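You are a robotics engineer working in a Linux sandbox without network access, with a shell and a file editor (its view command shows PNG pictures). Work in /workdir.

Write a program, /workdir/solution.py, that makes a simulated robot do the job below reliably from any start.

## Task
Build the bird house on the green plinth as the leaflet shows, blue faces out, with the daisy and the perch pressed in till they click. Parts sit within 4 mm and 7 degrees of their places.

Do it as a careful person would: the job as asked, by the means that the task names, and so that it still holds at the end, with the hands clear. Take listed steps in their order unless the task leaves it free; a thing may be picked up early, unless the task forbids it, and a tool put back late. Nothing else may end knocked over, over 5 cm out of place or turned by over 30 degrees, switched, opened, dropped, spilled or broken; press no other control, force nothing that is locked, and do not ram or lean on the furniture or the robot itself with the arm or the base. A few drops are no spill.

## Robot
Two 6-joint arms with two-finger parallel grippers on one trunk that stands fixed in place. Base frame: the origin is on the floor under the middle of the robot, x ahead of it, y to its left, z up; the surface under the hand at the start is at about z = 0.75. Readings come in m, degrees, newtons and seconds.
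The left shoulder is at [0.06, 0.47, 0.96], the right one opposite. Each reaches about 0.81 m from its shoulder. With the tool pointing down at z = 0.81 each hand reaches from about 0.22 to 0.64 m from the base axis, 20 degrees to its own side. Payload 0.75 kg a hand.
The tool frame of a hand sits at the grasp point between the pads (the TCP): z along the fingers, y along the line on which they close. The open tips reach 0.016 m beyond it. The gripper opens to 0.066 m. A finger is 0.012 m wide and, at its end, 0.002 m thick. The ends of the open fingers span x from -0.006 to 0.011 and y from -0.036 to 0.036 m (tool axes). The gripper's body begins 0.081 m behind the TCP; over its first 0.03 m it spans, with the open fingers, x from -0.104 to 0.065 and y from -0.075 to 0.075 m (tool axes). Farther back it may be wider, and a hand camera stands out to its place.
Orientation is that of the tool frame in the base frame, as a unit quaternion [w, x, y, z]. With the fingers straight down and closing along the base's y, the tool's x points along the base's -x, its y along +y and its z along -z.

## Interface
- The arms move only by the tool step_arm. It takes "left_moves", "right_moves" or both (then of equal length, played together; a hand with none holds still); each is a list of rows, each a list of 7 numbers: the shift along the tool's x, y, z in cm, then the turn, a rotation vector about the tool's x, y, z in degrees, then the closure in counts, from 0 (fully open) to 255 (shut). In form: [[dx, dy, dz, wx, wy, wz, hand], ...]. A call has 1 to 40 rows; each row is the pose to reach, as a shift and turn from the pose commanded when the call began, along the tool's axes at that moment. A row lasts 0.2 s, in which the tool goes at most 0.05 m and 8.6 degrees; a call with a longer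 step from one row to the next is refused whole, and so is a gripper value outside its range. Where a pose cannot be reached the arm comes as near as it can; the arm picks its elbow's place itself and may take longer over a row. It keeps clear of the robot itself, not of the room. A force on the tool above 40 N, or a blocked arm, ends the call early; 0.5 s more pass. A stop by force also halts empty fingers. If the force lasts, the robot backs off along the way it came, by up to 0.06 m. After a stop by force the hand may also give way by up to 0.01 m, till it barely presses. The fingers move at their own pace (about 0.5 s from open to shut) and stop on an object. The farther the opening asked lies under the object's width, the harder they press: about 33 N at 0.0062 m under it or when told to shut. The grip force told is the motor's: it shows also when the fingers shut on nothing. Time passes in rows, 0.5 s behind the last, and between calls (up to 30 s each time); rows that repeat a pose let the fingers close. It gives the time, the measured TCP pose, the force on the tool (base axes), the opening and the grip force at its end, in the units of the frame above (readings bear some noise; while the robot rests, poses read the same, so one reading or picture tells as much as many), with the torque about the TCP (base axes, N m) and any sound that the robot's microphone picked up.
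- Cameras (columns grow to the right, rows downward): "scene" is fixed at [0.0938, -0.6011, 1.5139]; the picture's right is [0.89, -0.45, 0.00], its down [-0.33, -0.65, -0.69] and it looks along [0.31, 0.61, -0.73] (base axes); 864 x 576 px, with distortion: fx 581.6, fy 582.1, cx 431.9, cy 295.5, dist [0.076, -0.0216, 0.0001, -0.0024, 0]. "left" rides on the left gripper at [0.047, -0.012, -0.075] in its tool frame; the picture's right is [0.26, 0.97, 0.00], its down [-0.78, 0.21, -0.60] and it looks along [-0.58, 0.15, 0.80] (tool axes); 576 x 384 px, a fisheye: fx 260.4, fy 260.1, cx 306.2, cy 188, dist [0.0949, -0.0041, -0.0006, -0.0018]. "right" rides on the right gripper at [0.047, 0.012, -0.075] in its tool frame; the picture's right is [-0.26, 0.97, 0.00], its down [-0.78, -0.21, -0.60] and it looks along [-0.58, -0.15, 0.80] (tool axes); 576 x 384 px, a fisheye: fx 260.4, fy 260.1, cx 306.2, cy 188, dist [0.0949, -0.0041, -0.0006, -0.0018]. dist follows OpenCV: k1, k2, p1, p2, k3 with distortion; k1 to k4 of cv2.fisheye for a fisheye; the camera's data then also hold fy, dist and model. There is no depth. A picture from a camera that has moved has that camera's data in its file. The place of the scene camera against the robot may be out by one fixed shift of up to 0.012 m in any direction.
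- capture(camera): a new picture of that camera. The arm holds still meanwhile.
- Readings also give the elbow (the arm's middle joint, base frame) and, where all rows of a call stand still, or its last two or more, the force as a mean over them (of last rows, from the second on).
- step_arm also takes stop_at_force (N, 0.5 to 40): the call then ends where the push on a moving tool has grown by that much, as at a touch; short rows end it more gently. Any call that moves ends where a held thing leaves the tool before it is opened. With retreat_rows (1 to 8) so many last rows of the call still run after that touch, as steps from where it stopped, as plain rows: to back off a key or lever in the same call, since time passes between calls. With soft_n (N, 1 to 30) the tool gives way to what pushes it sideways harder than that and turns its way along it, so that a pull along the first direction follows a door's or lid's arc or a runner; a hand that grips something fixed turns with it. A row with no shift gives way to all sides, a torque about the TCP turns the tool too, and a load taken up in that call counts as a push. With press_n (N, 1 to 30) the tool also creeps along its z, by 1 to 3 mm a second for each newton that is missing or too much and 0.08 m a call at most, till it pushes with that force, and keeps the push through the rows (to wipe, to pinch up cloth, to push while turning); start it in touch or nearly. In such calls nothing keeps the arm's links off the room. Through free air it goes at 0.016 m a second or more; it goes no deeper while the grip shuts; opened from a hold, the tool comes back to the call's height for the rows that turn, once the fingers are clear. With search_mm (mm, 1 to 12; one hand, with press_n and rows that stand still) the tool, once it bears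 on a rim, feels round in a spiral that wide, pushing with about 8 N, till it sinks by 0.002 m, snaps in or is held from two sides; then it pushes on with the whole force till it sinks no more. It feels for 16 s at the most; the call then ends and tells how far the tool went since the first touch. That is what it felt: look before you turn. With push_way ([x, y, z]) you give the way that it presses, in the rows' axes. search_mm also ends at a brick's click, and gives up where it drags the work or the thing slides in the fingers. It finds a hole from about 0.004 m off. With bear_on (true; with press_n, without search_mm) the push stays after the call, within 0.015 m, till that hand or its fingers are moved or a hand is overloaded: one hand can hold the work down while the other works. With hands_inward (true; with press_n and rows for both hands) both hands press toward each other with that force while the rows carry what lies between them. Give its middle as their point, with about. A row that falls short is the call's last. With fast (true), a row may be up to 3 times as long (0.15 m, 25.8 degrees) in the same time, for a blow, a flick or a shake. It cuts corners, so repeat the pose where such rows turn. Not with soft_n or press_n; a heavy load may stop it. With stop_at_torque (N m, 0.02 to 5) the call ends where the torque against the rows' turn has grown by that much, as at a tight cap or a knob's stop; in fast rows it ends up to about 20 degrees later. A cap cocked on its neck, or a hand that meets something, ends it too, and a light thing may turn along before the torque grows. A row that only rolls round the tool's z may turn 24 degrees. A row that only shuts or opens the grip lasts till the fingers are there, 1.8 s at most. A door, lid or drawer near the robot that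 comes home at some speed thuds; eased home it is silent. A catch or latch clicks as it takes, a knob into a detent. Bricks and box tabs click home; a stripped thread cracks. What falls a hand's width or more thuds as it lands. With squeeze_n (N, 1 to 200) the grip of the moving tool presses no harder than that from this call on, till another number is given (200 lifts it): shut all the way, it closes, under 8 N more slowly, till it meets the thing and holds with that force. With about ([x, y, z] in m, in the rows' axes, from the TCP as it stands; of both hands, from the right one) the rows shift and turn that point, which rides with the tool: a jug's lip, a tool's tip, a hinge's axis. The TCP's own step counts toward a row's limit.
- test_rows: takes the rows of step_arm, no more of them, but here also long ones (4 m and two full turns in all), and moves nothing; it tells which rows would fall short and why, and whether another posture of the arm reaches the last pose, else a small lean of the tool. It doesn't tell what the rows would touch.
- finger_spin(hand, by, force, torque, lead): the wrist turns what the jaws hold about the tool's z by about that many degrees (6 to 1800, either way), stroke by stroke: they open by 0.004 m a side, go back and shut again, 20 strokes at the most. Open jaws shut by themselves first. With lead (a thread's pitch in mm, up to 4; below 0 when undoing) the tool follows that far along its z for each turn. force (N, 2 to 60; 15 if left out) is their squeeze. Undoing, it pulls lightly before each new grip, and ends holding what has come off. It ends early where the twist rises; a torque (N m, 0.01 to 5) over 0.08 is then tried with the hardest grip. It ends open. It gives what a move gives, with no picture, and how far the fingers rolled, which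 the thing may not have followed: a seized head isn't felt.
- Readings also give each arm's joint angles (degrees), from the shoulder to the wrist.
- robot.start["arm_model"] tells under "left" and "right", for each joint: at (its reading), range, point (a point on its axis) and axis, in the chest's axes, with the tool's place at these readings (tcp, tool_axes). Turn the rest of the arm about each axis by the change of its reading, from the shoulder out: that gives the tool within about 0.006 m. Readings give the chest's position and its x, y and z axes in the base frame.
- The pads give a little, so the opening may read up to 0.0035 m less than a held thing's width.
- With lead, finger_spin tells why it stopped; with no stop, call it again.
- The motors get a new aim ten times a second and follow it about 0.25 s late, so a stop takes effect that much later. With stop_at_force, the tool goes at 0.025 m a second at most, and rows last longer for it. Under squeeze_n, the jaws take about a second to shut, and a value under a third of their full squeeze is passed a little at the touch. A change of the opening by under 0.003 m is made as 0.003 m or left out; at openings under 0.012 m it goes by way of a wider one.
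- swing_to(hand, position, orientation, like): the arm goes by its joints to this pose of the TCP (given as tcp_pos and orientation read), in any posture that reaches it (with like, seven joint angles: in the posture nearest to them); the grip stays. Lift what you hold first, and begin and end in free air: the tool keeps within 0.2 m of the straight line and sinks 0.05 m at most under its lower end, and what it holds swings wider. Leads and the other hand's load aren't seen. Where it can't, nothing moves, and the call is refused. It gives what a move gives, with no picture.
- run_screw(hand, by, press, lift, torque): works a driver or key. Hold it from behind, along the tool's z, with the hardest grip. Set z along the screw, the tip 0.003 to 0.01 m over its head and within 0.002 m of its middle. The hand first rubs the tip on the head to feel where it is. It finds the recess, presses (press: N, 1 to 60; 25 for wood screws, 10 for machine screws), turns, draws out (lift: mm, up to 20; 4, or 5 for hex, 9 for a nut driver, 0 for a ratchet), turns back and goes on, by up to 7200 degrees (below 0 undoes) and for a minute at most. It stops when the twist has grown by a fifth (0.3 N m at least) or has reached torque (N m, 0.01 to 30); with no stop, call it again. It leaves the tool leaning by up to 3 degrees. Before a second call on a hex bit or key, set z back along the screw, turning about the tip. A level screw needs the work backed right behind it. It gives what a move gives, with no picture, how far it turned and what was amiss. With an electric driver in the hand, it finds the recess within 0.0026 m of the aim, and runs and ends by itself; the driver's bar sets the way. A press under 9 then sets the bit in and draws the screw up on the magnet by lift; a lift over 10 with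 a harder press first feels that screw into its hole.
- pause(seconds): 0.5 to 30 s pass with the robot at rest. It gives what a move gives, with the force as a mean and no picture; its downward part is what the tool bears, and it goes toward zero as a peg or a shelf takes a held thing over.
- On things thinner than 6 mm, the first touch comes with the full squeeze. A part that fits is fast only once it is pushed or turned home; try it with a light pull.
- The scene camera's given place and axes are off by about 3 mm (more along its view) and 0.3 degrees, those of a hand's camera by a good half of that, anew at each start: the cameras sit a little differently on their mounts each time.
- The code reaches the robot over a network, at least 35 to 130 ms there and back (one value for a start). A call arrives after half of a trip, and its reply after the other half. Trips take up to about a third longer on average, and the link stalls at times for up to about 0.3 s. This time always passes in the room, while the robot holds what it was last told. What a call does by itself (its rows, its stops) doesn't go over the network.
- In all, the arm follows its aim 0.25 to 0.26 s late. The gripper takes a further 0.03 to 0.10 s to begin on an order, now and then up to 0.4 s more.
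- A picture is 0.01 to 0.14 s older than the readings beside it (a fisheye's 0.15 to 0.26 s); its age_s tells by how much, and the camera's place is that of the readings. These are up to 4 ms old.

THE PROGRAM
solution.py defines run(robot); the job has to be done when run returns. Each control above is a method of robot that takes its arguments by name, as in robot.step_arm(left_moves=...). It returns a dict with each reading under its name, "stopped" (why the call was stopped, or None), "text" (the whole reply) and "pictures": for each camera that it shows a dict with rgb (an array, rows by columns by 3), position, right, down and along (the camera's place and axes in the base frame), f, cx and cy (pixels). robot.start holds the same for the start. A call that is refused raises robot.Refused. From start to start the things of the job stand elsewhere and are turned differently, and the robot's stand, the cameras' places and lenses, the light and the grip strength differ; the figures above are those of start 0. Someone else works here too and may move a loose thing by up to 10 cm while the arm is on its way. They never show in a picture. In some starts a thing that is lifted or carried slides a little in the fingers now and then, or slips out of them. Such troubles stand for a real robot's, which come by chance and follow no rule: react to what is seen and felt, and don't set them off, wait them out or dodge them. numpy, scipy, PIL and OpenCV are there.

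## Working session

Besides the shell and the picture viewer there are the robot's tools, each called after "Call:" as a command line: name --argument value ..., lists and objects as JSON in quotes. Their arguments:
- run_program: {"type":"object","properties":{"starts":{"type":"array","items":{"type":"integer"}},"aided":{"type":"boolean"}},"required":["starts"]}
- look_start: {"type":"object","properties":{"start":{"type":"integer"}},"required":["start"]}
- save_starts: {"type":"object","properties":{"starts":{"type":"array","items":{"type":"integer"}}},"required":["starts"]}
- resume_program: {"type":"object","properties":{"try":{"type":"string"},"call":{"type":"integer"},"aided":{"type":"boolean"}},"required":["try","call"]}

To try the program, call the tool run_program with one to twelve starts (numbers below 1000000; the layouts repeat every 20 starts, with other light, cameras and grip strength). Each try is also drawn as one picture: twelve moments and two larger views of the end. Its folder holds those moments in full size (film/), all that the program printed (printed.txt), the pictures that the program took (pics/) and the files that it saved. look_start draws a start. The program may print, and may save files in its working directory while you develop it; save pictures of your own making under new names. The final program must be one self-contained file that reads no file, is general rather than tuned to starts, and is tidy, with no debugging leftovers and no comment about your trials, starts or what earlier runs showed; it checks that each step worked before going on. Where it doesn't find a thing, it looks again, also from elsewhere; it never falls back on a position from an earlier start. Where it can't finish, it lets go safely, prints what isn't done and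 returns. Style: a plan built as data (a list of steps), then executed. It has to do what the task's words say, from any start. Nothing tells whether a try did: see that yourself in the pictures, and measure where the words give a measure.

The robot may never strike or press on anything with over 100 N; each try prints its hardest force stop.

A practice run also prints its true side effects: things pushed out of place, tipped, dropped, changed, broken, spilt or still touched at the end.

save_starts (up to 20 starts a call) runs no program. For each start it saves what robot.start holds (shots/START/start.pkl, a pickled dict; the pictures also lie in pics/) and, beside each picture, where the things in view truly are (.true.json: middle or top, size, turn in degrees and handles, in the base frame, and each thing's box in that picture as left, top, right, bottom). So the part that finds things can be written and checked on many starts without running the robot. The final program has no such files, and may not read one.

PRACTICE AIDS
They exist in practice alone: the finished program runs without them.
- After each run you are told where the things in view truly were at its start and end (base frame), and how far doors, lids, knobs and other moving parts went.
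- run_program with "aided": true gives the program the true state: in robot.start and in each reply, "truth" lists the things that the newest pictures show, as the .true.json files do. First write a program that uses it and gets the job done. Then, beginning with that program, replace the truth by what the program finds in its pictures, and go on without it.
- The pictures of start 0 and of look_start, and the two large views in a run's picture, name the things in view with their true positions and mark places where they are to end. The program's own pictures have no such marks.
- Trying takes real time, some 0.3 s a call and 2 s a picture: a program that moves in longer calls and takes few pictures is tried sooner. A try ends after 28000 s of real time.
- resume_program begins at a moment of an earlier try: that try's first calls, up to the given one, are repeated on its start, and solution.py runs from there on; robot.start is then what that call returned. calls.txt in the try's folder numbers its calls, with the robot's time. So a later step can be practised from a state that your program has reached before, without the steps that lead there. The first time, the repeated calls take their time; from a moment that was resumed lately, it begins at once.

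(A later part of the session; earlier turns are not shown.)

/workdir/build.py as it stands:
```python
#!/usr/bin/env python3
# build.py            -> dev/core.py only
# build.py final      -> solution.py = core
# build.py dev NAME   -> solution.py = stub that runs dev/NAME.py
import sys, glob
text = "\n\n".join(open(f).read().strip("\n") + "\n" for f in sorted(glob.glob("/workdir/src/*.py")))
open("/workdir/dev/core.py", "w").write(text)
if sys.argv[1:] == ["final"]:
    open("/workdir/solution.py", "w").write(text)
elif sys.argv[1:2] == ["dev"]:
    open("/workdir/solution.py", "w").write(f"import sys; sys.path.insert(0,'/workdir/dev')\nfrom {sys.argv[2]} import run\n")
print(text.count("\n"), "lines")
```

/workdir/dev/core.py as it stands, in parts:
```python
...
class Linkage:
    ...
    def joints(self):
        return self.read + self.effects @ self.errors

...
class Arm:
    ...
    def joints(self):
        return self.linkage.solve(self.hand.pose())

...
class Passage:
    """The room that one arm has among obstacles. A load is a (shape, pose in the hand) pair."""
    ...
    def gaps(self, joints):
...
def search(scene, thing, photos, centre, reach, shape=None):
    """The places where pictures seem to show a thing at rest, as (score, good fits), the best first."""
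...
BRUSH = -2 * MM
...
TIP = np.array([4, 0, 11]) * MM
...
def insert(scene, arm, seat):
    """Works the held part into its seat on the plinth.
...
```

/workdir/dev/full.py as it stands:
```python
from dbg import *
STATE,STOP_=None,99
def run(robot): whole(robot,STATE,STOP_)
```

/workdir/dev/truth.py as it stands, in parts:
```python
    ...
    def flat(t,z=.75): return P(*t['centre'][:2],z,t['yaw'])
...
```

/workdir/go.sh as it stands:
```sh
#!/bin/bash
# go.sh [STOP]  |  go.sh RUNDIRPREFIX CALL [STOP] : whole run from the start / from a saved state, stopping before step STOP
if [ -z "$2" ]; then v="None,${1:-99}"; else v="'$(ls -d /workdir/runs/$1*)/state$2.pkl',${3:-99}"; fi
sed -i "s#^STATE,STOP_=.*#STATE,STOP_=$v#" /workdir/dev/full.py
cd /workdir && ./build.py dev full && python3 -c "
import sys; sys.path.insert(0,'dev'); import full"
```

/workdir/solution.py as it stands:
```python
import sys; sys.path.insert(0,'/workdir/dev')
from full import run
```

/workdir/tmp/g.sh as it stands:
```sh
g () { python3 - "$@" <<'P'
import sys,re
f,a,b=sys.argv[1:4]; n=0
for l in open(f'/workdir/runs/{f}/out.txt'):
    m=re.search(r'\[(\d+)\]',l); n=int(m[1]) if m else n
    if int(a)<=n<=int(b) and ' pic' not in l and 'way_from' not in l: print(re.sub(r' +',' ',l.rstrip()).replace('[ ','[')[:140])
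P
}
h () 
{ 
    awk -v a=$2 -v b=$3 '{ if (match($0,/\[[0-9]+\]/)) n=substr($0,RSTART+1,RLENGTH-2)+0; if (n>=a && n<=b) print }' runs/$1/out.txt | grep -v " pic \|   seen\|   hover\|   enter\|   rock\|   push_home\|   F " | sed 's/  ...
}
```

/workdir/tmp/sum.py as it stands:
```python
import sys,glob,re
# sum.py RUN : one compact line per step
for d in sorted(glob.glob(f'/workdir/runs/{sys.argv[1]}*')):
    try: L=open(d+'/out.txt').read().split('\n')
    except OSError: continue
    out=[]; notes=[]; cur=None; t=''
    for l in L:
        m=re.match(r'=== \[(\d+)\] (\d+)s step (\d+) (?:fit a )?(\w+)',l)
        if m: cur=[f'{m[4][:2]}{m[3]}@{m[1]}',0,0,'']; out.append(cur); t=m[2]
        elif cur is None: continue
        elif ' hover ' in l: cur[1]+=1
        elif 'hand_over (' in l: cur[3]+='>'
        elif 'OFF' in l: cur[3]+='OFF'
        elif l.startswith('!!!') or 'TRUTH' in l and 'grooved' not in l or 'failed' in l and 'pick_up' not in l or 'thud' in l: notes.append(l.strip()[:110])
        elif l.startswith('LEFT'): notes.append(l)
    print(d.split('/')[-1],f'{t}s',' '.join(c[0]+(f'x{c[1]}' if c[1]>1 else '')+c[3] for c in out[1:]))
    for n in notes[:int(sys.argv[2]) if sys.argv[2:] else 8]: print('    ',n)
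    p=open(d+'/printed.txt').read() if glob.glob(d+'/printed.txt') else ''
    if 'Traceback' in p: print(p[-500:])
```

```bash
cd /workdir; cat tmp/s_a.txt | tail -3 | cut -c1-200;  tail -2 tmp/s_b.txt| cut -c1-200; python3 - <<'E'
import sys; sys.path.insert(0,'tmp'); from ed import sub
sub('76','''    for stage in np.roll(joints, -2, 0):
        able = np.nonzero(np.isfinite(costs) & (gaps > BRUSH))[0]
        gaps[able] = np.minimum(gaps[able], Passage(arm, fixtures, flat.opening[able]).gaps(stage[able]))
''','''    for stage, opening in [*product(np.roll(joints, -2, 0), [flat.opening]), (joints[2], flat.width)]:
        able = np.nonzero(np.isfinite(costs) & (gaps > BRUSH))[0]
        gaps[able] = np.minimum(gaps[able], Passage(arm, fixtures, opening[able]).gaps(stage[able]))
''')
E
grep -n "SOCKET_GRIPS" src/* | head; ./build.py; export OMP_NUM_THREADS=1; (UPTO=10 GRIPS=1 python3 dev/stress.py 5000,5015,5018 > tmp/s_a.txt 2>&1 &); UPTO=10 GRIPS=1 python3 dev/stress.py 5019,5003,5004 > tmp/s_b.txt 2>&1; sleep 15; cat tmp/s_a.txt tmp/s_b.txt | cut -c1-200
```

```text
5015 L15 daisy moved 25,2 (0.375 +0.054 -18) p75/15 p75/15 p75/0 p75/0 w64/0 w64/30 p114/15 d114/15 ok 48s 
      7:HIT left post -6 push_down<push_home<insert
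5013 L13  (0.376 +0.122 -20) p75/15 p75/0 p75/0 p75/15 w64/0 w64/30 p114/15 d114/15 ok 47s
5003 L3 perch moved -54,79 (0.405 +0.038 -17) p75/15 p75/15 p75/15 p75/0 w64/0 w64/30 p114/15 d114/30 ok 50s 
      7:HIT left post -5 push_down<push_home<insert
src/79_plinth.py:13:SOCKET_GRIPS = stacked(pinches(34, X, -Z, [(np.sign(x) * 78, y, 22) for x, y in SOCKETS], range(-20, 21, 10), 0, TIP))
src/79_plinth.py:86:        costs = np.array([holding_costs(scene.fixtures(plinth), arm, SOCKET_GRIPS, part) for arm in scene.arms])
src/79_plinth.py:87:        costs += 3 * (1 + SOCKET_GRIPS.pose[:, 2, 2]) ** 0.5
src/79_plinth.py:90:            return scene.arms[i], SOCKET_GRIPS[k], part
2614 lines
5000 L0  (0.367 +0.050 -18) p75/15 p75/15 p75/0 p75/0 w64/0 w74/30 p114/15 d114/15 ok 58s
5015 L15 daisy moved 25,2 (0.375 +0.054 -18) p75/15 p75/15 p75/0 p75/0 w64/0 w74/30 p114/15 d114/15 ok 57s
5018 L18 perch moved 69,65 (0.371 -0.103 -28) p75/30 p75/30 p75/30 p75/15 w66/30 w35/50 wa> p114/30 d114/45 ok 75s 
      7:HIT left arm -6 let_go<hand_over<ho_

5019 L19 plinth moved 28,8 (0.417 +0.136 -46) p75/15 p75/15 p75/0 p75/15 w64/0 w72/0 p114/15 d114/15 ok 48s
5003 L3 perch moved -54,79 (0.405 +0.038 -17) p75/15 p75/15 p75/15 p75/0 w64/0 w74/30 p114/15 d114/30 ok 63s
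5004 L4  (0.374 -0.107 -28) p75/30 p75/15 p75/30 p75/15 w66/30 w35/50 wa> p114/30 d114/45 ok 68s

      7:HIT left post -5 push_down<push_home<insert
```

```bash
cd /workdir; ps aux | grep stress | grep -v grep | wc -l; python3 tmp/sum.py 062 0; python3 tmp/sum.py 061 0; python3 tmp/sum.py 063 0; ./go.sh
```

```text
0
062_start200 1360s tu1@86 po2@122 po3@164 po4@208 po5@250 wa6@291 wa7@344 pl8@401 dr9@453 pe10@506x2 da11@582x2 fe12@657 fe13@708x2 ro14@767
062_start201 1430s tu1@85 tu1@106 po2@158 po3@201 po4@245 po5@300 wa6@344 wa7@395 pl8@455 dr9@507 pe10@556x2 da11@631x2 fe12@705 fe13@752 ro14@799
062_start202 1415s tu1@88 po2@132 po3@172 po4@216 po5@260 wa6@306 wa7@361 pl8@413 dr9@462 pe10@516 pe10@546x2>> da11@661x2 fe12@729 fe13@776 ro14@824
062_start206 1385s tu1@90 po2@130 po3@176 po4@220 po5@261 wa6@303 wa7@351> pl8@425 dr9@483 pe10@536x2 da11@610x2 fe12@682 fe13@728 ro14@774
062_start213 1297s tu1@88 po2@145 po3@187 po4@229 po5@273 wa6@314 wa7@370 pl8@419 dr9@470 pe10@518x2 da11@590x2 fe12@666 fe13@712 ro14@754
062_start218 1422s tu1@87 po2@135 po3@179 po4@224x2 po5@277 wa6@319 wa7@370> pl8@443 dr9@502 pe10@559x2 da11@630x2 fe12@706 fe13@755 ro14@803
061_start184 1457s tu1@90 po2@122 po3@164 po4@206 po5@249 wa6@292 wa7@349> pl8@419 dr9@473 pe10@529 pe10@555x2>> da11@662x2 fe12@733 fe13@785 ro14@834
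061_start203 1427s tu1@86 po2@166 po3@205 po4@249 po5@289 wa6@332 wa7@385 pl8@438 dr9@492 pe10@546x2 da11@622x3 fe12@703 fe13@751 ro14@792
061_start207 1370s tu1@90 po2@129 po3@169 po4@214 po5@259 wa6@300 wa7@353 pl8@406 dr9@459 pe10@510x2>> da11@617x2 fe12@689x2 fe13@748 ro14@795
061_start211 1388s tu1@88 po2@113 po3@152 po4@194 po5@237 wa6@283 wa7@333 pl8@388 dr9@438 pe10@501x2>> da11@612x2 fe12@685 fe13@734 ro14@780
061_start215 1363s tu1@87 po2@122 po3@164 po4@208 po5@251 wa6@295 wa7@345> pl8@419 dr9@476 pe10@535x2 da11@608 da11@623x2 fe12@692 fe13@739 ro14@783
061_start218 625s tu1@98 po2@148 po3@188 po4@228x2 po5@290 po5@290 po5@290 po5@290 po5@290 po5@290
063_start205 1469s tu1@86 po2@123 po3@170 po4@217 po5@258 wa6@303 wa7@355 pl8@406 dr9@466 pe10@519x2 da11@597x2 fe12@671 fe13@720 ro14@766
063_start208 1484s tu1@85 po2@120 po3@165 po4@212 po5@254 wa6@297 wa7@349 pl8@405 dr9@457 pe10@510x2 da11@591x2 fe12@664 fe13@714 ro14@761
063_start209 956s tu1@87 po2@127 po3@170 po4@217 po5@261 wa6@306 wa7@356 pl8@408 pl8@471 pl8@471 pl8@471 pl8@471 pl8@471
063_start214 1524s tu1@85 po2@119 po3@165 po4@208 po5@249 wa6@292 wa7@342> pl8@415 dr9@468 pe10@526x2>> da11@639x2 fe12@717 fe13@765 ro14@811
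063_start217 1534s tu1@96 po2@135 po3@176 po4@220 po5@264 wa6@308 wa7@356 pl8@408 dr9@470 pe10@527x2 da11@602x3 fe12@686 fe13@731 ro14@788
063_start219 2045s tu1@88 po2@117 po3@160 po4@205 po5@247 wa6@288 wa7@338 pl8@386 dr9@435 pe10@485x3 dr9@605 pe10@614x2 da11@682x8 da11@856x2>> fe12@951 fe13@999 ro14@1044
2614 lines
```

Call:
run_program --starts '[209,238,224,239,210,216]' --aided true

```text
start 209: the program ran to its end; ended at 1818 s after 922 calls; force stops 0; side effects: none; picture: runs/064_start209/film.png
truly, at the start (base frame, m): bird house plinth middle [0.423, 0.058, 0.763], turned -88.0 degrees; grooved post middle [0.35, 0.297, 0.82], turned -93.0 degrees; grooved post middle [0.43, 0.293, 0.82], turned -3.0 degrees; grooved post middle [0.347, 0.232, 0.82], turned -93.0 degrees; grooved post middle [0.427, 0.228, 0.82], turned 177.0 degrees; side wall middle [0.323, 0.419, 0.81], turned -93.0 degrees; side wall middle [0.371, 0.416, 0.81], turned -93.0 degrees; drilled gable middle [0.423, 0.414, 0.841], turned -93.0 degrees; plain gable middle [0.468, 0.412, 0.841], turned -93.0 degrees; picket fence middle [0.434, -0.322, 0.792], turned -91.0 degrees; picket fence middle [0.486, -0.323, 0.792], turned -91.0 degrees; pitched roof middle [0.451, -0.162, 0.809], turned -91.0 degrees; daisy ring middle [0.361, -0.273, 0.767], turned -91.0 degrees; perch peg middle [0.383, -0.318, 0.767], turned 27.0 degrees; parts board middle [0.392, 0.335, 0.765], turned -93.0 degrees; parts board middle [0.43, -0.222, 0.761], turned -91.0 degrees
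truly, at the end (base frame, m): bird house plinth middle [0.371, 0.064, 0.763], turned -17.0 degrees; grooved post middle [0.313, 0.046, 0.813], turned -17.0 degrees; grooved post middle [0.343, 0.142, 0.813], turned -108.0 degrees; grooved post middle [0.408, 0.016, 0.813], turned 73.0 degrees; grooved post middle [0.438, 0.112, 0.813], turned 163.0 degrees; side wall middle [0.328, 0.094, 0.823], turned -108.0 degrees; drilled gable middle [0.36, 0.031, 0.854], turned -18.0 degrees; plain gable middle [0.39, 0.126, 0.854], turned 162.0 degrees; picket fence middle [0.403, -0.02, 0.785], turned -17.0 degrees; picket fence middle [0.296, 0.014, 0.785], turned -17.0 degrees; pitched roof middle [0.375, 0.078, 0.909], turned -17.0 degrees; daisy ring middle [0.358, 0.025, 0.847], turned 162.0 degrees; perch peg middle [0.353, 0.01, 0.802], turned 162.0 degrees; art brush middle [0.29, -0.54, 0.755], turned -90.0 degrees; gel swatch tile middle [0.39, -0.45, 0.751], turned -90.0 degrees; gel swatch tile middle [0.39, -0.54, 0.751], turned -90.0 degrees
truly, parts that move: thirty second key slides from 0 (shut) to 2 (open) mm: -0 at the start, -0 to -0 on the way, -0 at the end; sixty second key slides from 0 (shut) to 2 (open) mm: -0 at the start, -0 to -0 on the way, -0 at the end
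fit a perch to the drilled gable: the perch is not where it was
left []

start 238: the program ran to its end; ended at 1608 s after 843 calls; force stops 0; side effects: none; picture: runs/064_start238/film.png
truly, at the start (base frame, m): bird house plinth middle [0.348, -0.109, 0.763], turned 88.0 degrees; grooved post middle [0.395, 0.134, 0.82], turned -76.0 degrees; grooved post middle [0.473, 0.153, 0.82], turned 14.0 degrees; grooved post middle [0.411, 0.071, 0.82], turned -76.0 degrees; grooved post middle [0.488, 0.09, 0.82], turned -166.0 degrees; side wall middle [0.335, 0.243, 0.81], turned -76.0 degrees; side wall middle [0.382, 0.255, 0.81], turned -76.0 degrees; drilled gable middle [0.432, 0.267, 0.841], turned -76.0 degrees; plain gable middle [0.476, 0.278, 0.841], turned -76.0 degrees; picket fence middle [0.402, -0.486, 0.792], turned -92.0 degrees; picket fence middle [0.455, -0.488, 0.792], turned -92.0 degrees; pitched roof middle [0.422, -0.327, 0.809], turned -92.0 degrees; daisy ring middle [0.331, -0.436, 0.767], turned -92.0 degrees; perch peg middle [0.331, -0.504, 0.79], turned -92.0 degrees; parts board middle [0.4, -0.386, 0.761], turned -92.0 degrees; parts board middle [0.425, 0.183, 0.765], turned -76.0 degrees
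truly, at the end (base frame, m): bird house plinth middle [0.371, -0.094, 0.763], turned -21.0 degrees; grooved post middle [0.312, -0.109, 0.813], turned -20.0 degrees; grooved post middle [0.347, -0.016, 0.813], turned -111.0 degrees; grooved post middle [0.405, -0.144, 0.813], turned 69.0 degrees; grooved post middle [0.44, -0.051, 0.813], turned 160.0 degrees; drilled gable middle [0.358, -0.127, 0.854], turned -21.0 degrees; plain gable middle [0.393, -0.033, 0.854], turned 159.0 degrees; picket fence middle [0.398, -0.18, 0.785], turned 159.0 degrees; picket fence middle [0.293, -0.141, 0.785], turned -21.0 degrees; pitched roof middle [0.375, -0.081, 0.909], turned -20.0 degrees; daisy ring middle [0.356, -0.133, 0.847], turned -21.0 degrees; perch peg middle [0.35, -0.148, 0.802], turned -21.0 degrees; parts board middle [0.4, -0.386, 0.761], turned -92.0 degrees; gel swatch tile middle [0.39, -0.6, 0.751], turned -90.0 degrees; art brush middle [0.29, -0.69, 0.755], turned -90.0 degrees; gel swatch tile middle [0.39, -0.69, 0.751], turned -90.0 degrees
truly, parts that move: thirty second key slides from 0 (shut) to 2 (open) mm: -0 at the start, -0 to -0 on the way, -0 at the end; sixty second key slides from 0 (shut) to 2 (open) mm: -0 at the start, -0 to -0 on the way, -0 at the end
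left []

start 224: the program ran to its end; ended at 1789 s after 942 calls; force stops 0; side effects: none; picture: runs/064_start224/film.png
truly, at the start (base frame, m): bird house plinth middle [0.395, -0.1, 0.763], turned -90.0 degrees; grooved post middle [0.284, 0.142, 0.82], turned -92.0 degrees; grooved post middle [0.364, 0.139, 0.82], turned -2.0 degrees; grooved post middle [0.282, 0.077, 0.82], turned -92.0 degrees; grooved post middle [0.362, 0.074, 0.82], turned 178.0 degrees; side wall middle [0.255, 0.263, 0.81], turned -92.0 degrees; side wall middle [0.303, 0.261, 0.81], turned -92.0 degrees; drilled gable middle [0.355, 0.259, 0.841], turned -92.0 degrees; plain gable middle [0.401, 0.258, 0.841], turned -92.0 degrees; picket fence middle [0.373, -0.479, 0.792], turned -92.0 degrees; picket fence middle [0.426, -0.481, 0.792], turned -92.0 degrees; pitched roof middle [0.394, -0.319, 0.809], turned -92.0 degrees; daisy ring middle [0.302, -0.428, 0.767], turned -92.0 degrees; perch peg middle [0.471, -0.546, 0.758], turned -51.0 degrees; parts board middle [0.372, -0.379, 0.761], turned -92.0 degrees; parts board middle [0.325, 0.18, 0.765], turned -92.0 degrees
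truly, at the end (base frame, m): bird house plinth middle [0.369, -0.099, 0.763], turned -28.0 degrees; grooved post middle [0.308, -0.106, 0.813], turned -26.0 degrees; grooved post middle [0.354, -0.018, 0.813], turned -117.0 degrees; grooved post middle [0.443, -0.064, 0.813], turned 152.0 degrees; grooved post middle [0.397, -0.153, 0.813], turned 62.0 degrees; drilled gable middle [0.353, -0.13, 0.854], turned -28.0 degrees; plain gable middle [0.4, -0.041, 0.854], turned 152.0 degrees; picket fence middle [0.385, -0.187, 0.785], turned 152.0 degrees; picket fence middle [0.286, -0.136, 0.785], turned -28.0 degrees; pitched roof middle [0.376, -0.086, 0.909], turned -28.0 degrees; daisy ring middle [0.35, -0.136, 0.847], turned 151.0 degrees; perch peg middle [0.343, -0.15, 0.802], turned -26.0 degrees; parts board middle [0.371, -0.379, 0.761], turned -92.0 degrees; gel swatch tile middle [0.34, -0.6, 0.751], turned -90.0 degrees; thirty second key middle [0.51, -0.663, 0.849], slid to -0.0 (shut 0.0, open 0.002); medium paper leaf middle [0.505, 0.5, 0.752], its own corners [[0.497, 0.536, 0.751], [0.485, 0.491, 0.758], [0.517, 0.472, 0.753], [0.526, 0.507, 0.758]], 100% lying open
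truly, parts that move: thirty second key slides from 0 (shut) to 2 (open) mm: -0 at the start, -0 to -0 on the way, -0 at the end; sixty second key slides from 0 (shut) to 2 (open) mm: -0 at the start, -0 to -0 on the way, -0 at the end
fit a perch to the drilled gable: the perch is not where it was
left []

start 239: the program ran to its end; ended at 1693 s after 903 calls; force stops 0; side effects: none; picture: runs/064_start239/film.png
truly, at the start (base frame, m): bird house plinth middle [0.367, 0.108, 0.763], turned -94.0 degrees; grooved post middle [0.325, 0.364, 0.82], turned -77.0 degrees; grooved post middle [0.403, 0.382, 0.82], turned 13.0 degrees; grooved post middle [0.34, 0.301, 0.82], turned -77.0 degrees; grooved post middle [0.417, 0.319, 0.82], turned -167.0 degrees; side wall middle [0.266, 0.474, 0.81], turned -77.0 degrees; side wall middle [0.313, 0.484, 0.81], turned -77.0 degrees; drilled gable middle [0.364, 0.496, 0.841], turned -77.0 degrees; plain gable middle [0.408, 0.507, 0.841], turned -77.0 degrees; picket fence middle [0.359, -0.261, 0.792], turned -90.0 degrees; picket fence middle [0.412, -0.261, 0.792], turned -90.0 degrees; pitched roof middle [0.374, -0.101, 0.809], turned -90.0 degrees; daisy ring middle [0.286, -0.213, 0.767], turned -90.0 degrees; perch peg middle [0.268, -0.293, 0.767], turned 24.0 degrees; parts board middle [0.354, -0.161, 0.761], turned -90.0 degrees; leaflet middle [0.607, -0.135, 0.883], turned -89.0 degrees
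truly, at the end (base frame, m): bird house plinth middle [0.418, 0.133, 0.763], turned -47.0 degrees; grooved post middle [0.432, 0.214, 0.813], turned -137.0 degrees; grooved post middle [0.358, 0.146, 0.813], turned -47.0 degrees; grooved post middle [0.5, 0.141, 0.813], turned 133.0 degrees; grooved post middle [0.426, 0.073, 0.813], turned 42.0 degrees; side wall middle [0.464, 0.108, 0.823], turned 43.0 degrees; drilled gable middle [0.392, 0.109, 0.854], turned -47.0 degrees; picket fence middle [0.328, 0.126, 0.785], turned 133.0 degrees; picket fence middle [0.404, 0.044, 0.785], turned -47.0 degrees; pitched roof middle [0.429, 0.144, 0.908], turned -47.0 degrees; daisy ring middle [0.387, 0.105, 0.847], turned -48.0 degrees; perch peg middle [0.376, 0.094, 0.802], turned 133.0 degrees; parts board middle [0.355, 0.412, 0.765], turned -77.0 degrees; thirty second key middle [0.507, -0.459, 0.849], slid to -0.0 (shut 0.0, open 0.002); sixty second key middle [0.507, -0.489, 0.849], slid to -0.0 (shut 0.0, open 0.002); gel swatch tile middle [0.34, -0.49, 0.751], turned -90.0 degrees
truly, parts that move: thirty second key slides from 0 (shut) to 2 (open) mm: -0 at the start, -0 to -0 on the way, -0 at the end; sixty second key slides from 0 (shut) to 2 (open) mm: -0 at the start, -0 to -0 on the way, -0 at the end
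fit a perch to the drilled gable: the perch cannot be tilted over its place
left []

start 210: the program ran to its end; ended at 1737 s after 937 calls; force stops 0; side effects: none; picture: runs/064_start210/film.png
truly, at the start (base frame, m): bird house plinth middle [0.404, 0.037, 0.763], turned -85.0 degrees; grooved post middle [0.364, 0.295, 0.82], turned -84.0 degrees; grooved post middle [0.443, 0.304, 0.82], turned 6.0 degrees; grooved post middle [0.371, 0.231, 0.82], turned -84.0 degrees; grooved post middle [0.45, 0.24, 0.82], turned -174.0 degrees; side wall middle [0.318, 0.411, 0.81], turned -84.0 degrees; side wall middle [0.366, 0.416, 0.81], turned -84.0 degrees; drilled gable middle [0.417, 0.422, 0.841], turned -84.0 degrees; plain gable middle [0.462, 0.427, 0.841], turned -84.0 degrees; picket fence middle [0.42, -0.335, 0.792], turned -90.0 degrees; picket fence middle [0.473, -0.335, 0.792], turned -90.0 degrees; pitched roof middle [0.435, -0.175, 0.809], turned -90.0 degrees; daisy ring middle [0.319, -0.392, 0.765], turned 78.0 degrees; perch peg middle [0.387, -0.413, 0.758], turned -97.0 degrees; parts board middle [0.399, 0.34, 0.765], turned -84.0 degrees; parts board middle [0.415, -0.235, 0.761], turned -90.0 degrees
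truly, at the end (base frame, m): bird house plinth middle [0.387, 0.072, 0.763], turned -4.0 degrees; grooved post middle [0.441, 0.134, 0.813], turned 176.0 degrees; grooved post middle [0.335, 0.04, 0.813], turned -3.0 degrees; grooved post middle [0.434, 0.033, 0.814], turned 86.0 degrees; grooved post middle [0.341, 0.14, 0.813], turned -94.0 degrees; side wall middle [0.337, 0.092, 0.823], turned -94.0 degrees; drilled gable middle [0.385, 0.037, 0.854], turned -5.0 degrees; plain gable middle [0.392, 0.137, 0.854], turned 176.0 degrees; picket fence middle [0.438, -0.003, 0.785], turned 176.0 degrees; picket fence middle [0.326, 0.005, 0.785], turned -4.0 degrees; pitched roof middle [0.388, 0.085, 0.909], turned -4.0 degrees; daisy ring middle [0.384, 0.03, 0.847], turned -174.0 degrees; perch peg middle [0.383, 0.014, 0.802], turned -6.0 degrees; art brush middle [0.29, -0.54, 0.755], turned -90.0 degrees; gel swatch tile middle [0.39, -0.45, 0.751], turned -90.0 degrees; gel swatch tile middle [0.39, -0.54, 0.751], turned -90.0 degrees
truly, parts that move: thirty second key slides from 0 (shut) to 2 (open) mm: -0 at the start, -0 to -0 on the way, -0 at the end; sixty second key slides from 0 (shut) to 2 (open) mm: -0 at the start, -0 to -0 on the way, -0 at the end
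fit a perch to the drilled gable: the perch cannot be tilted over its place
left []

start 216: the program ran to its end; ended at 1655 s after 857 calls; force stops 0; side effects: none; picture: runs/064_start216/film.png
truly, at the start (base frame, m): bird house plinth middle [0.372, -0.053, 0.763], turned 9.0 degrees; grooved post middle [0.292, 0.2, 0.82], turned -90.0 degrees; grooved post middle [0.372, 0.201, 0.82], turned 0.0 degrees; grooved post middle [0.293, 0.135, 0.82], turned -90.0 degrees; grooved post middle [0.373, 0.136, 0.82], turned -180.0 degrees; side wall middle [0.259, 0.32, 0.81], turned -90.0 degrees; side wall middle [0.307, 0.32, 0.81], turned -90.0 degrees; drilled gable middle [0.359, 0.32, 0.841], turned -90.0 degrees; plain gable middle [0.404, 0.321, 0.841], turned -90.0 degrees; picket fence middle [0.346, -0.433, 0.792], turned -90.0 degrees; picket fence middle [0.399, -0.433, 0.792], turned -90.0 degrees; pitched roof middle [0.36, -0.273, 0.809], turned -90.0 degrees; daisy ring middle [0.272, -0.386, 0.767], turned -90.0 degrees; perch peg middle [0.316, -0.439, 0.767], turned 82.0 degrees; parts board middle [0.332, 0.24, 0.765], turned -90.0 degrees; parts board middle [0.34, -0.333, 0.761], turned -90.0 degrees
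truly, at the end (base frame, m): bird house plinth middle [0.377, -0.04, 0.763], turned 8.0 degrees; grooved post middle [0.332, -0.081, 0.813], turned 9.0 degrees; grooved post middle [0.418, 0.031, 0.813], turned -172.0 degrees; grooved post middle [0.318, 0.018, 0.813], turned -82.0 degrees; grooved post middle [0.431, -0.068, 0.813], turned 98.0 degrees; side wall middle [0.325, -0.03, 0.823], turned -82.0 degrees; side wall middle [0.424, -0.017, 0.823], turned 98.0 degrees; drilled gable middle [0.381, -0.074, 0.854], turned 7.0 degrees; plain gable middle [0.369, 0.025, 0.854], turned -173.0 degrees; picket fence middle [0.441, -0.103, 0.785], turned -173.0 degrees; picket fence middle [0.33, -0.117, 0.785], turned 8.0 degrees; pitched roof middle [0.375, -0.025, 0.908], turned -173.0 degrees; daisy ring middle [0.382, -0.081, 0.847], turned 7.0 degrees; perch peg middle [0.384, -0.097, 0.802], turned -173.0 degrees; gel swatch tile middle [0.34, -0.55, 0.751], turned -90.0 degrees; parts board middle [0.341, -0.333, 0.761], turned -89.0 degrees
truly, parts that move: thirty second key slides from 0 (shut) to 2 (open) mm: -0 at the start, -0 to -0 on the way, -0 at the end; sixty second key slides from 0 (shut) to 2 (open) mm: -0 at the start, -0 to -0 on the way, -0 at the end
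left []
```

```bash
cd /workdir; python3 tmp/sum.py 064 6; cp -r src tmp/src_2130
```

```text
064_start209 1698s tu1@134 po2@174 po3@217 po4@263 po5@307 wa6@351 wa7@399 pl8@456 dr9@515 pe10@571 pe10@597x2>> da11@704x2 fe12@779 fe13@826 ro14@869
     !!! [583] 1173s the perch is not where it was
     LEFT []
064_start210 1776s tu1@85 po2@118 po3@159 po4@203 po5@245 wa6@289 wa7@342 pl8@400 dr9@452 pe10@502x3 pe10@616x2>> da11@715x3 fe12@798 fe13@845 ro14@890
     [604] TRUTH side wall [439.  81. 825.] 85.0 90
     !!! [616] 1254s the perch cannot be tilted over its place
     LEFT []
064_start216 1578s tu1@84 po2@110 po3@153 po4@200 po5@245 wa6@287 wa7@335 pl8@389 dr9@436> pe10@507x2>> da11@619x2>> fe12@723 fe13@770 ro14@813
     LEFT []
064_start224 1661s tu1@92 po2@125 po3@169 po4@217 po5@264 wa6@307>> wa7@398> pl8@474 dr9@528 pe10@581 pe10@608x2>> da11@718x2 fe12@793 fe13@844 ro14@892
     !!! [593] 1140s the perch is not where it was
     LEFT []
064_start238 1549s tu1@86 po2@133 po3@179 po4@226 po5@270 wa6@316 wa7@367> pl8@443 dr9@495 pe10@547x2 da11@627x2 fe12@700 fe13@749 ro14@797
     LEFT []
064_start239 1710s tu1@88 po2@118 po3@163 po4@208 po5@249 wa6@292 wa7@341 pl8@391 dr9@450 pe10@500x3 pe10@605x2>> da11@701x2 fe12@769 fe13@814 ro14@856
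     !!! [605] 1261s the perch cannot be tilted over its place
     LEFT []
```

```bash
cd /workdir; . tmp/g.sh; g 064_start210 502 620 | cut -c1-150 | head -90
```

```text
[502] seen [0.1 -0.4 -94. ][-0.1 -0. -0.4] slip [0.3 -0.2 0.9][-0.1 -0. -0.4] plinth [0. 0. -0.]
 final 1.0mm 0.4deg
=== [502] 1028s step 10 fit a perch to the drilled gable cpu 205
[525] seen slip [0.7 -0.1 -1.3][0.1 -12.7 0.4] plinth [0.1 -0.1 0. ] [0.17 -0.04 1.15]mm [0.03 0.01 -0.04]deg
[529] seen slip [0.1 0. -0.1][-0. -0.2 0. ] plinth [0.1 0.1 -0. ] [0.14 -0.02 0.98]mm [0.08 0.13 -0.32]deg
[531] hover [-0.71 -1.23] [2.6 3. 4.6][10.9 -6.4 0.1]
 steady plain gable 30deg@[22. 0. 114.]w6
[546] seen [1.8 4.9 3.8][11.2 -6.4 0.3] slip [-0.1 0. -0.1][-0. -0.2 0. ] plinth [0. 0. 0.] [0.14 0.13 0.97]mm [0.18 0.14 -0.23]deg
[547] hover [-0.71 -1.23] [2.1 3.6 4. ][11.1 -6.3 -0.1]
[555] enter [1.2 -2.2 -1.4][-0.6 -1.3 -0.6]
[557] F 6 [1.6 -2. -1.9][-0.8 -2.3 -1. ] [-8. -1. 20.] [-9. 20. -2.] [-178.5 929.3 -221.2]
[559] F 9 [1.8 -1.7 -2.9][-0.8 -3.1 -1.1] [-6. -1. 22.] [-11. 20. -3.] [-178.8 929.4 -221.4]
[561] F 12 [2.6 -0.9 -4.8][-0.6 -3.9 -1.2] [-6. -1. 25.] [-12. 17. -6.] [-178.8 929.3 -222.4]
[563] F 15 [2.8 -0.6 -6.1][-0.4 -4.6 -1.4] [-4. -1. 25.] [-9. 18. -7.] [-178.8 929.3 -222.8]
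[565] F 18 [3.7 0.3 -8.5][-0.1 -5.6 -1.6] [-2. -1. 24.] [-8. 20. -7.] [-178.7 929.2 -223.1]
[567] F 21 [4.4 0.9 -9.8][0.1 -6.4 -1.7] [-3. -1. 30.] [-11. 21. -9.] [-178.6 929.2 -223.4]
[569] F 24 [5.8 1.8 -12.7][0.4 -7.2 -1.8] [-4. -3. 32.] [-9. 20. -12.] [-178.8 929.2 -224.3]
[571] F 8 [5.9 2.3 -13.4][0.5 -7.5 -1.8] [-6. -1. 22.] [-11. 21. -3.] [-178.6 929.1 -225.7]
[576] seen [0.4 0.4 -2.9][9.5 -10.7 -0.1] slip [2.1 0.2 -0.8][-0. -6.4 0.3] plinth [5. 1.8 3.9] [0.36 0.52 2.05]mm [-0.61 1.34 -0.2 ]deg
[578] hover [-0.71 -1.23] [1.6 2.4 3.9][11. -6.6 -0.1]
[586] enter [5.9 -0.3 2.5][-0.1 -1.5 -0.4]
[588] F 6 [6.5 -0.6 1.9][0.2 -1.8 -0.6] [3. 8. -2.] [-11. 19. -3.] [-185.5 935.8 -196.2]
[590] F 9 [6.2 -0.7 1.1][0.5 -2.6 -0.8] [-6. -4. 20.] [-10. 19. -2.] [-185.7 935.8 -196.6]
[592] F 12 [6.9 -0.1 -1.3][1. -3.3 -0.8] [1. 3. 9.] [-11. 18. -5.] [-185.9 935.6 -197.5]
[594] F 15 [6.5 0.2 -3.6][2. -4.1 -1.4] [3. 4. 9.] [-8. 21. -3.] [-185.9 935.6 -198. ]
[596] F 18 [7.6 1.4 -8.1][3. -5.3 -1.7] [6. 8. 2.] [-9. 20. -7.] [-185.9 935.5 -198.7]
[598] F 21 [8. 2.2 -11.3][3.8 -6. -1.9] [2. 9. 13.] [-8. 15. -9.] [-185.9 935.5 -199.4]
[600] F 24 [8.7 2.2 -12.6][4.3 -6.1 -2. ] [-1. -2. 28.] [-9. 19. -9.] [-186.3 935.2 -199.6]
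[602] F 27 [9.5 0.8 -15.3][5.5 -6.1 -2.1] [8. 10. 8.] [-7. 21. -9.] [-186.6 934.8 -200.3]
 [604] TRUTH grooved post [442. 130. 814.] 177.0 0
 [604] TRUTH grooved post [435. 32. 815.] 84.0 1
 [604] TRUTH side wall [439. 81. 825.] 85.0 90
[604] F 30 [10.6 3. -20.6][6.6 -5.6 -1.9] [0. -2. 33.] [-10. 20. -13.] [-186.9 934.8 -202.1]
[606] F 10 [11.2 -0.3 -22.4][7.3 -6.4 -2.3] [-2. -3. 14.] [-10. 20. -3.] [-186.8 934.8 -204.9]
[611] seen [0.5 -8.8 -4.5][16.7 -13.3 -3.5] slip [2. -0.2 3.2][0.1 -4.4 0.2] plinth [8.7 2.2 7.9] [0.01 0.81 1.44]mm [-1.32 0.02 0.04]deg
!!! [616] 1254s the perch cannot be tilted over its place
 [616] 1254s recover
=== [616] 1254s step 10 fit a perch to the drilled gable cpu 227
```

```bash
cd /workdir; . tmp/g.sh; g 064_start239 500 606 | cut -c1-150 | head -70
```

```text
[500] seen [-0.8 0.4 -94. ][-0.2 -0.1 0.1] slip [-0.8 0.4 1. ][-0.2 -0.1 0.1] plinth [-0.1 -0. -0. ]
 final 1.7mm 0.3deg
=== [500] 1035s step 10 fit a perch to the drilled gable cpu 191
[519] seen slip [1.3 0.2 -2.5][-0.2 0.9 -0.2] plinth [0.2 -0.1 -0. ] [-0.8 0.51 1.09]mm [-0.12 -0.17 0.06]deg
[523] seen slip [-0.1 -0. 0.1][-0. 0.1 -0. ] plinth [0. 0. 0.] [-0.84 0.77 1.1 ]mm [-0.04 -0.17 0.24]deg
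[524] hover [0. 1.41] [0.1 -3. 3.9][-12.8 0. -0.1]
 steady plain gable 30deg@[22. 0. 114.]w6
[537] seen [0.2 -1.4 3.7][-12.4 -0.1 -0.1] slip [-0.1 -0.1 0. ][0. -0.1 0. ] plinth [-0. -0.1 -0.1] [-0.72 0.74 0.85]mm [-0.22 -0.18 0.3 ]de
[540] hover [0. 1.41] [-0.6 -3.9 4.2][-12.8 0.3 0. ]
[548] enter [1.9 1.2 -2.5][-0.1 0.1 0.4]
[550] F 6 [2. 1. -2.6][-0.2 0.1 0.5] [4. 3. 16.] [3. 19. -3.] [153.8 899.1 -454.4]
[552] F 9 [1.9 -0.1 -2.9][-0.3 -0.1 0.5] [3. 0. 18.] [5. 19. -4.] [153.7 899. -454.2]
[554] F 12 [2.2 -0.6 -3.2][-0.4 -0. 0.6] [2. 2. 18.] [5. 22. -7.] [153.5 899.1 -454. ]
[556] F 15 [2. -1.1 -3.6][-0.5 0.4 0.7] [3. 2. 24.] [3. 19. -8.] [153.4 899.1 -453.7]
[558] F 18 [2.5 -2.2 -4.1][-0.5 0.9 1.3] [3. -0. 25.] [3. 19. -9.] [153.2 899. -453.3]
[560] F 21 [2.9 -3.3 -5.1][-0.8 1.1 1.4] [3. -1. 24.] [4. 20. -11.] [153.2 898.9 -452.9]
[562] F 24 [3.1 -4.3 -6.5][-0.9 1.6 1.5] [-0. -3. 23.] [3. 21. -12.] [153.3 898.8 -452.2]
[564] F 8 [6.5 -3.5 -10.5][-0.4 1.6 1.7] [4. 1. 15.] [6. 21. -5.] [152.5 898.7 -456.4]
[569] seen [0.4 1.9 0.6][13.9 -0.4 4.4] slip [4.8 0.1 -1.4][0.5 -15.4 0.7] plinth [3.2 2.1 1.6] [0.95 1.01 5.14]mm [0.66 1.82 -0.08]deg
[575] hover [0.49 1.33] [-1.7 -0.2 3.7][-12. 4.3 -0. ]
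[583] enter [2.1 1.2 -3. ][-0.3 -0. 0.3]
[585] F 6 [2.2 1.8 -3.1][-0.6 0. 0.4] [3. 2. 19.] [5. 21. -4.] [130.5 896.3 -468.1]
[587] F 9 [1.9 1.7 -3.6][-0.9 0.2 0.5] [3. 2. 22.] [4. 21. -6.] [130.5 896.3 -468.3]
[589] F 12 [2. 1.9 -3.9][-1.2 0.2 0.6] [3. 2. 24.] [2. 22. -7.] [130.6 896.2 -468.4]
[591] F 15 [1.6 3.6 -5.2][-1.2 0.4 0.6] [5. 2. 27.] [2. 20. -8.] [130.6 896.1 -468.1]
[593] F 18 [4.5 8.8 -11.1][-0.3 0.5 0.4] [2. 1. 24.] [5. 21. -10.] [130.8 896. -465.8]
[595] F 6 [4.1 9.2 -12.3][-0.2 0.4 0.3] [1. 0. 11.] [4. 22. -5.] [130.4 896. -468.1]
[600] seen [6.1 14.9 1.7][11.2 -3.3 -0. ] slip [12.2 -0. 1. ][1. -11.4 2.9] plinth [0.4 -0.9 0.2] [0.82 0.89 1.9 ]mm [0.41 1.04 0.07]deg
!!! [605] 1261s the perch cannot be tilted over its place
 [605] 1262s recover
=== [605] 1262s step 10 fit a perch to the drilled gable cpu 219
```

```bash
cd /workdir; for d in runs/05[789]_* runs/06[0-9]_*; do [ -f $d/out.txt ] && python3 - $d <<'P'
import sys,re
d=sys.argv[1]; L=open(d+'/out.txt').read().split('\n'); on=False; out=[]
for l in L:
    if l.startswith('==='): on='perch' in l
    if on:
        if 'way_from_hand' in l: out.append(re.sub(r' +',' ',l)[-70:])
        if re.search(r'\] +enter',l): out.append('E')
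        if l.startswith('!!!'): out.append('!!!')
# keep last way before each E
res=[];last=None
for o in out:
    if o=='E':
        if last: res.append(last); last=None
        res.append('E')
    elif o=='!!!': res.append(o)
    else: last=o
if res: print(d[5:],*res)
P
done
```

```text
057_start161  [602] 988s way_from_hand (0s) 2.3 right 69deg@[-2. 7. 27.]w11 > None E E E E
057_start163  [544] 960s way_from_hand (0s) 1.7 right 58deg@[-4. 4. 30.]w11 > None E
057_start166  [631] 1072s way_from_hand (0s) 3.5 right 60deg@[-0. 4. 20.]w11 > None E
057_start169  [562] 968s way_from_hand (0s) 1.8 right 60deg@[ 5. 1. 27.]w11 > None E
057_start173  [597] 1023s way_from_hand (0s) 2.9 right 41deg@[ 3. 3. 31.]w11 > None E E
057_start178  [682] 1132s way_from_hand (0s) 1.8 right 58deg@[-2. 6. 29.]w11 > None E
058_start175  [556] 902s way_from_hand (0s) 2.0 right 52deg@[ 3. 4. 30.]w11 > None E !!! !!! !!!
058_start179  [511] 842s way_from_hand (5s) 13.9 right 54deg@[ 0. 3. 46.]w16 > None E !!!  [619] 994s way_from_hand (0s) 2.8 right 51deg@[-1. -2. 31.]w11 > None E
058_start183  [579] 898s way_from_hand (0s) 1.6 right 60deg@[-2. 7. 30.]w11 > None E
058_start197  [567] 943s way_from_hand (0s) 1.7 right 51deg@[ 0. -4. 30.]w11 > None E
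058_start198  [575] 932s way_from_hand (0s) 1.9 right 51deg@[-4. -4. 29.]w11 > None E
061_start184 !!!  [605] 1094s way_from_hand (0s) 3.1 right 50deg@[-3. 3. 30.]w11 > None E
061_start203  [564] 1024s way_from_hand (0s) 3.4 right 60deg@[-2. 7. 20.]w11 > None E
061_start207 [560] 1020s way_from_hand (0s) 2.0 right 60deg@[ 4. -3. 28.]w11 > None E
061_start211  [552] 1040s way_from_hand (0s) 1.8 right 60deg@[ 0. 5. 28.]w11 > None E
061_start215  [550] 1007s way_from_hand (0s) 2.0 right 60deg@[ 5. 3. 28.]w11 > None E
062_start200  [520] 915s way_from_hand (5s) 13.7 right 75deg@[-0. 5. 43.]w16 > None E
062_start201  [576] 1035s way_from_hand (0s) 3.9 right 60deg@[-2. 6. 27.]w11 > None E
062_start202 !!!  [603] 1034s way_from_hand (0s) 2.1 right 61deg@[ 2. 4. 28.]w11 > None E
062_start206  [552] 961s way_from_hand (0s) 2.4 right 71deg@[ 0. 5. 29.]w11 > None E
062_start213  [533] 917s way_from_hand (6s) 13.6 right 62deg@[-0. 4. 46.]w16 > None E
062_start218  [575] 1018s way_from_hand (0s) 1.7 right 59deg@[ 3. 5. 29.]w11 > None E
063_start205  [536] 1061s way_from_hand (0s) 1.7 right 60deg@[ 0. 6. 31.]w11 > None E
063_start208  [529] 1064s way_from_hand (0s) 2.0 right 51deg@[ 3. 3. 29.]w11 > None E
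063_start214  [579] 1122s way_from_hand (0s) 1.6 right 60deg@[-5. 3. 29.]w11 > None E
063_start217  [545] 1079s way_from_hand (0s) 3.4 right 60deg@[ 2. 6. 21.]w11 > None E
063_start219  [499] 999s way_from_hand (7s) 14.0 right 58deg@[ 0. 5. 44.]w16 > None E E !!!  [628] 1244s way_from_hand (0s) 2.4 right 49deg@[-0. 5. 29.]w11 > None E
064_start209 !!!  [646] 1283s way_from_hand (0s) 2.0 right 60deg@[-1. 5. 28.]w11 > None E
064_start210  [517] 1047s way_from_hand (0s) 2.8 right 68deg@[ 0. 8. 26.]w11 > None E E !!! [656] 1328s way_from_hand (0s) 2.1 right 59deg@[ 4. -2. 29.]w11 > None E
064_start216  [562] 1136s way_from_hand (0s) 2.9 right 60deg@[ 6. 0. 28.]w11 > None E
064_start224 !!!  [656] 1243s way_from_hand (0s) 5.1 right 60deg@[-2. 4. 30.]w11 > None E
064_start238  [562] 1118s way_from_hand (0s) 1.5 right 60deg@[-1. 6. 30.]w11 > None E
064_start239 [513] 1067s way_from_hand (5s) 14.0 right 56deg@[-1. 4. 46.]w16 > None E E !!!  [646] 1334s way_from_hand (0s) 2.7 right 61deg@[ 3. 2. 28.]w11 > None E
```

```bash
cd /workdir; python3 - <<'E'
import sys; sys.path.insert(0,'tmp'); from ed import sub
sub('76','range(-120, 1, 15), 6, TIP, 7)','range(-120, 1, 15), 9, TIP, 7)')
E
./build.py; export OMP_NUM_THREADS=1; (UPTO=11 python3 dev/stress.py 6019,6000,6039 > tmp/s_c.txt 2>&1 &); UPTO=11 python3 dev/stress.py 6013,6015,6010 > tmp/s_d.txt 2>&1; sleep 20; cat tmp/s_c.txt tmp/s_d.txt | cut -c1-200
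```

```text
2614 lines
6019 L19 daisy moved 24,-11 (0.371 +0.115 -14) pe> pe> pe> pe> pe> pe> pe> pe> ok 90s 
      10:!!! the hands find no grip that suits the perch
6000 L0  (0.374 +0.045 -15) ok 71s 
      10:HIT right right board -4 pinch<pinch_<take
6013 L13 perch moved -27,92 (0.399 +0.127 -16) perch=inf perch=inf perch=inf perch=inf FAILED [10] 57s 
      10:!!! no hand can take the perch
6015 L15 plinth moved -24,16 (0.416 +0.075 -49) wa> ok 62s
6010 L10 perch moved 56,-60 (0.367 +0.041 -20) ok 72s
```

```bash
cd /workdir; cat src/78_handling*
```

```text
# ----------------------------------------------------------------------------------- handling parts

def sight_of(scene, arm, part):
    """Takes a picture that has to show a part about where it is thought to be."""
    if not shown(scene.observe([arm], [part]), part):
        raise Missing(part)


def pinch(scene, arm, part, grip):
    """Closes in on a part, correcting by sight, and shuts the fingers on it."""
    scene.open_hand(arm, grip.opening)
    scene.go(arm, arm.linkage.solve(part.pose() @ grip.backed(grip.standoff)))
    for way, within in ((0.022, 2 * MM), (0, 1.2 * MM)):
        sight_of(scene, arm, part)
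        arm.move(part.pose() @ grip.backed(way), 0.01, within)
    arm.grip = replace(grip, cost=float(grip.cost))
    arm.set_opening(0)
    if abs(arm.opening + PAD_GIVE - grip.width) > 2.5 * MM:
        raise Missing(part)


def load(arm, part):
    """Notes that a part now goes with a hand. The pads set it midway between them, and square to them."""
    pads, gripped = arm.hand.pose() @ shift(PAD), arm.grip.pose @ shift(PAD)
    astray = twist(inverse(pads) @ part.pose() @ gripped) * [1, 0, 1, 0, 1, 0]
    part.put(arm.hand, pads @ motion(astray) @ inverse(gripped), spread([1.5, 0.7, 1.5], [0.8, 2, 0.8]), pads)
    arm.load = part


def let_go(arm):
    """Takes the strain out of the arm, opens the fingers and backs away."""
    arm.ease()
    arm.set_opening(arm.grip.opening)
    way, arm.load, arm.grip = arm.grip.standoff, None, None
    arm.move(arm.hand.pose() @ shift(-way * Z), 0.01)


def take(scene, arm, part, grip):
    pinch(scene, arm, part, grip)
    part.homes = [Seat(part.parent, part.local)]
    load(arm, part)


def lose(scene, arm):
    """Notes that a hand's part has dropped."""
    part, arm.load = arm.load, None
    part.put(scene.table, part.pose(), spread(1, 1))
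    part.known = False
    let_go(arm)


def left_behind(scene, part, photo, margin):
    """Whether a picture shows a held part about as plainly where it was taken from as in the hand."""
    sights = [photo.sight(scene.in_sight(part))]
    home, held = (evidence(part.shape, T, spread(1, 2), sights)[0] for T in (part.homes[0].pose(), part.pose()))
    return home > max(4 - margin, held - margin)


def check_hold(scene, arm):
    """Looks from several sides at a part that may have slid in the fingers, or even back to where it stood."""
    part, watcher, before = arm.load, scene.other(arm), []
    for doubt in (2, 5, 10):
        part.unsettle(doubt)
        before.append(scene.face(watcher, part.middle(), 0.1 + part.shape.size, [part], before, steep=0))
        photos = scene.observe([watcher, arm], [part])
        if left_behind(scene, part, photos[0], 0.7):
            return lose(scene, arm)
        if all(photo.shows(part) for photo in photos):
            return


def pick_up(scene, way):
    arm, part = way.arm, way.part
    take(scene, arm, part, way.grip)
    arm.move(shift(0.03 * Z) @ arm.hand.pose(), 0.008)
    photo, = scene.observe([arm], [part])
    if not shown([photo], part) or left_behind(scene, part, photo, 2):
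        check_hold(scene, arm)
    if not arm.load:
        raise Trouble(f"the {part.kind} did not come up with the hand")


def hand_over(scene, way):
    giver, taker, part = way.arm, scene.other(way.arm), way.part
    scene.go(giver, giver.linkage.solve(way.meeting @ inverse(part.local)))
    pinch(scene, taker, part, way.next_grip)
    load(taker, part)
    let_go(giver)
    sight_of(scene, taker, part)
    scene.park(giver)
```

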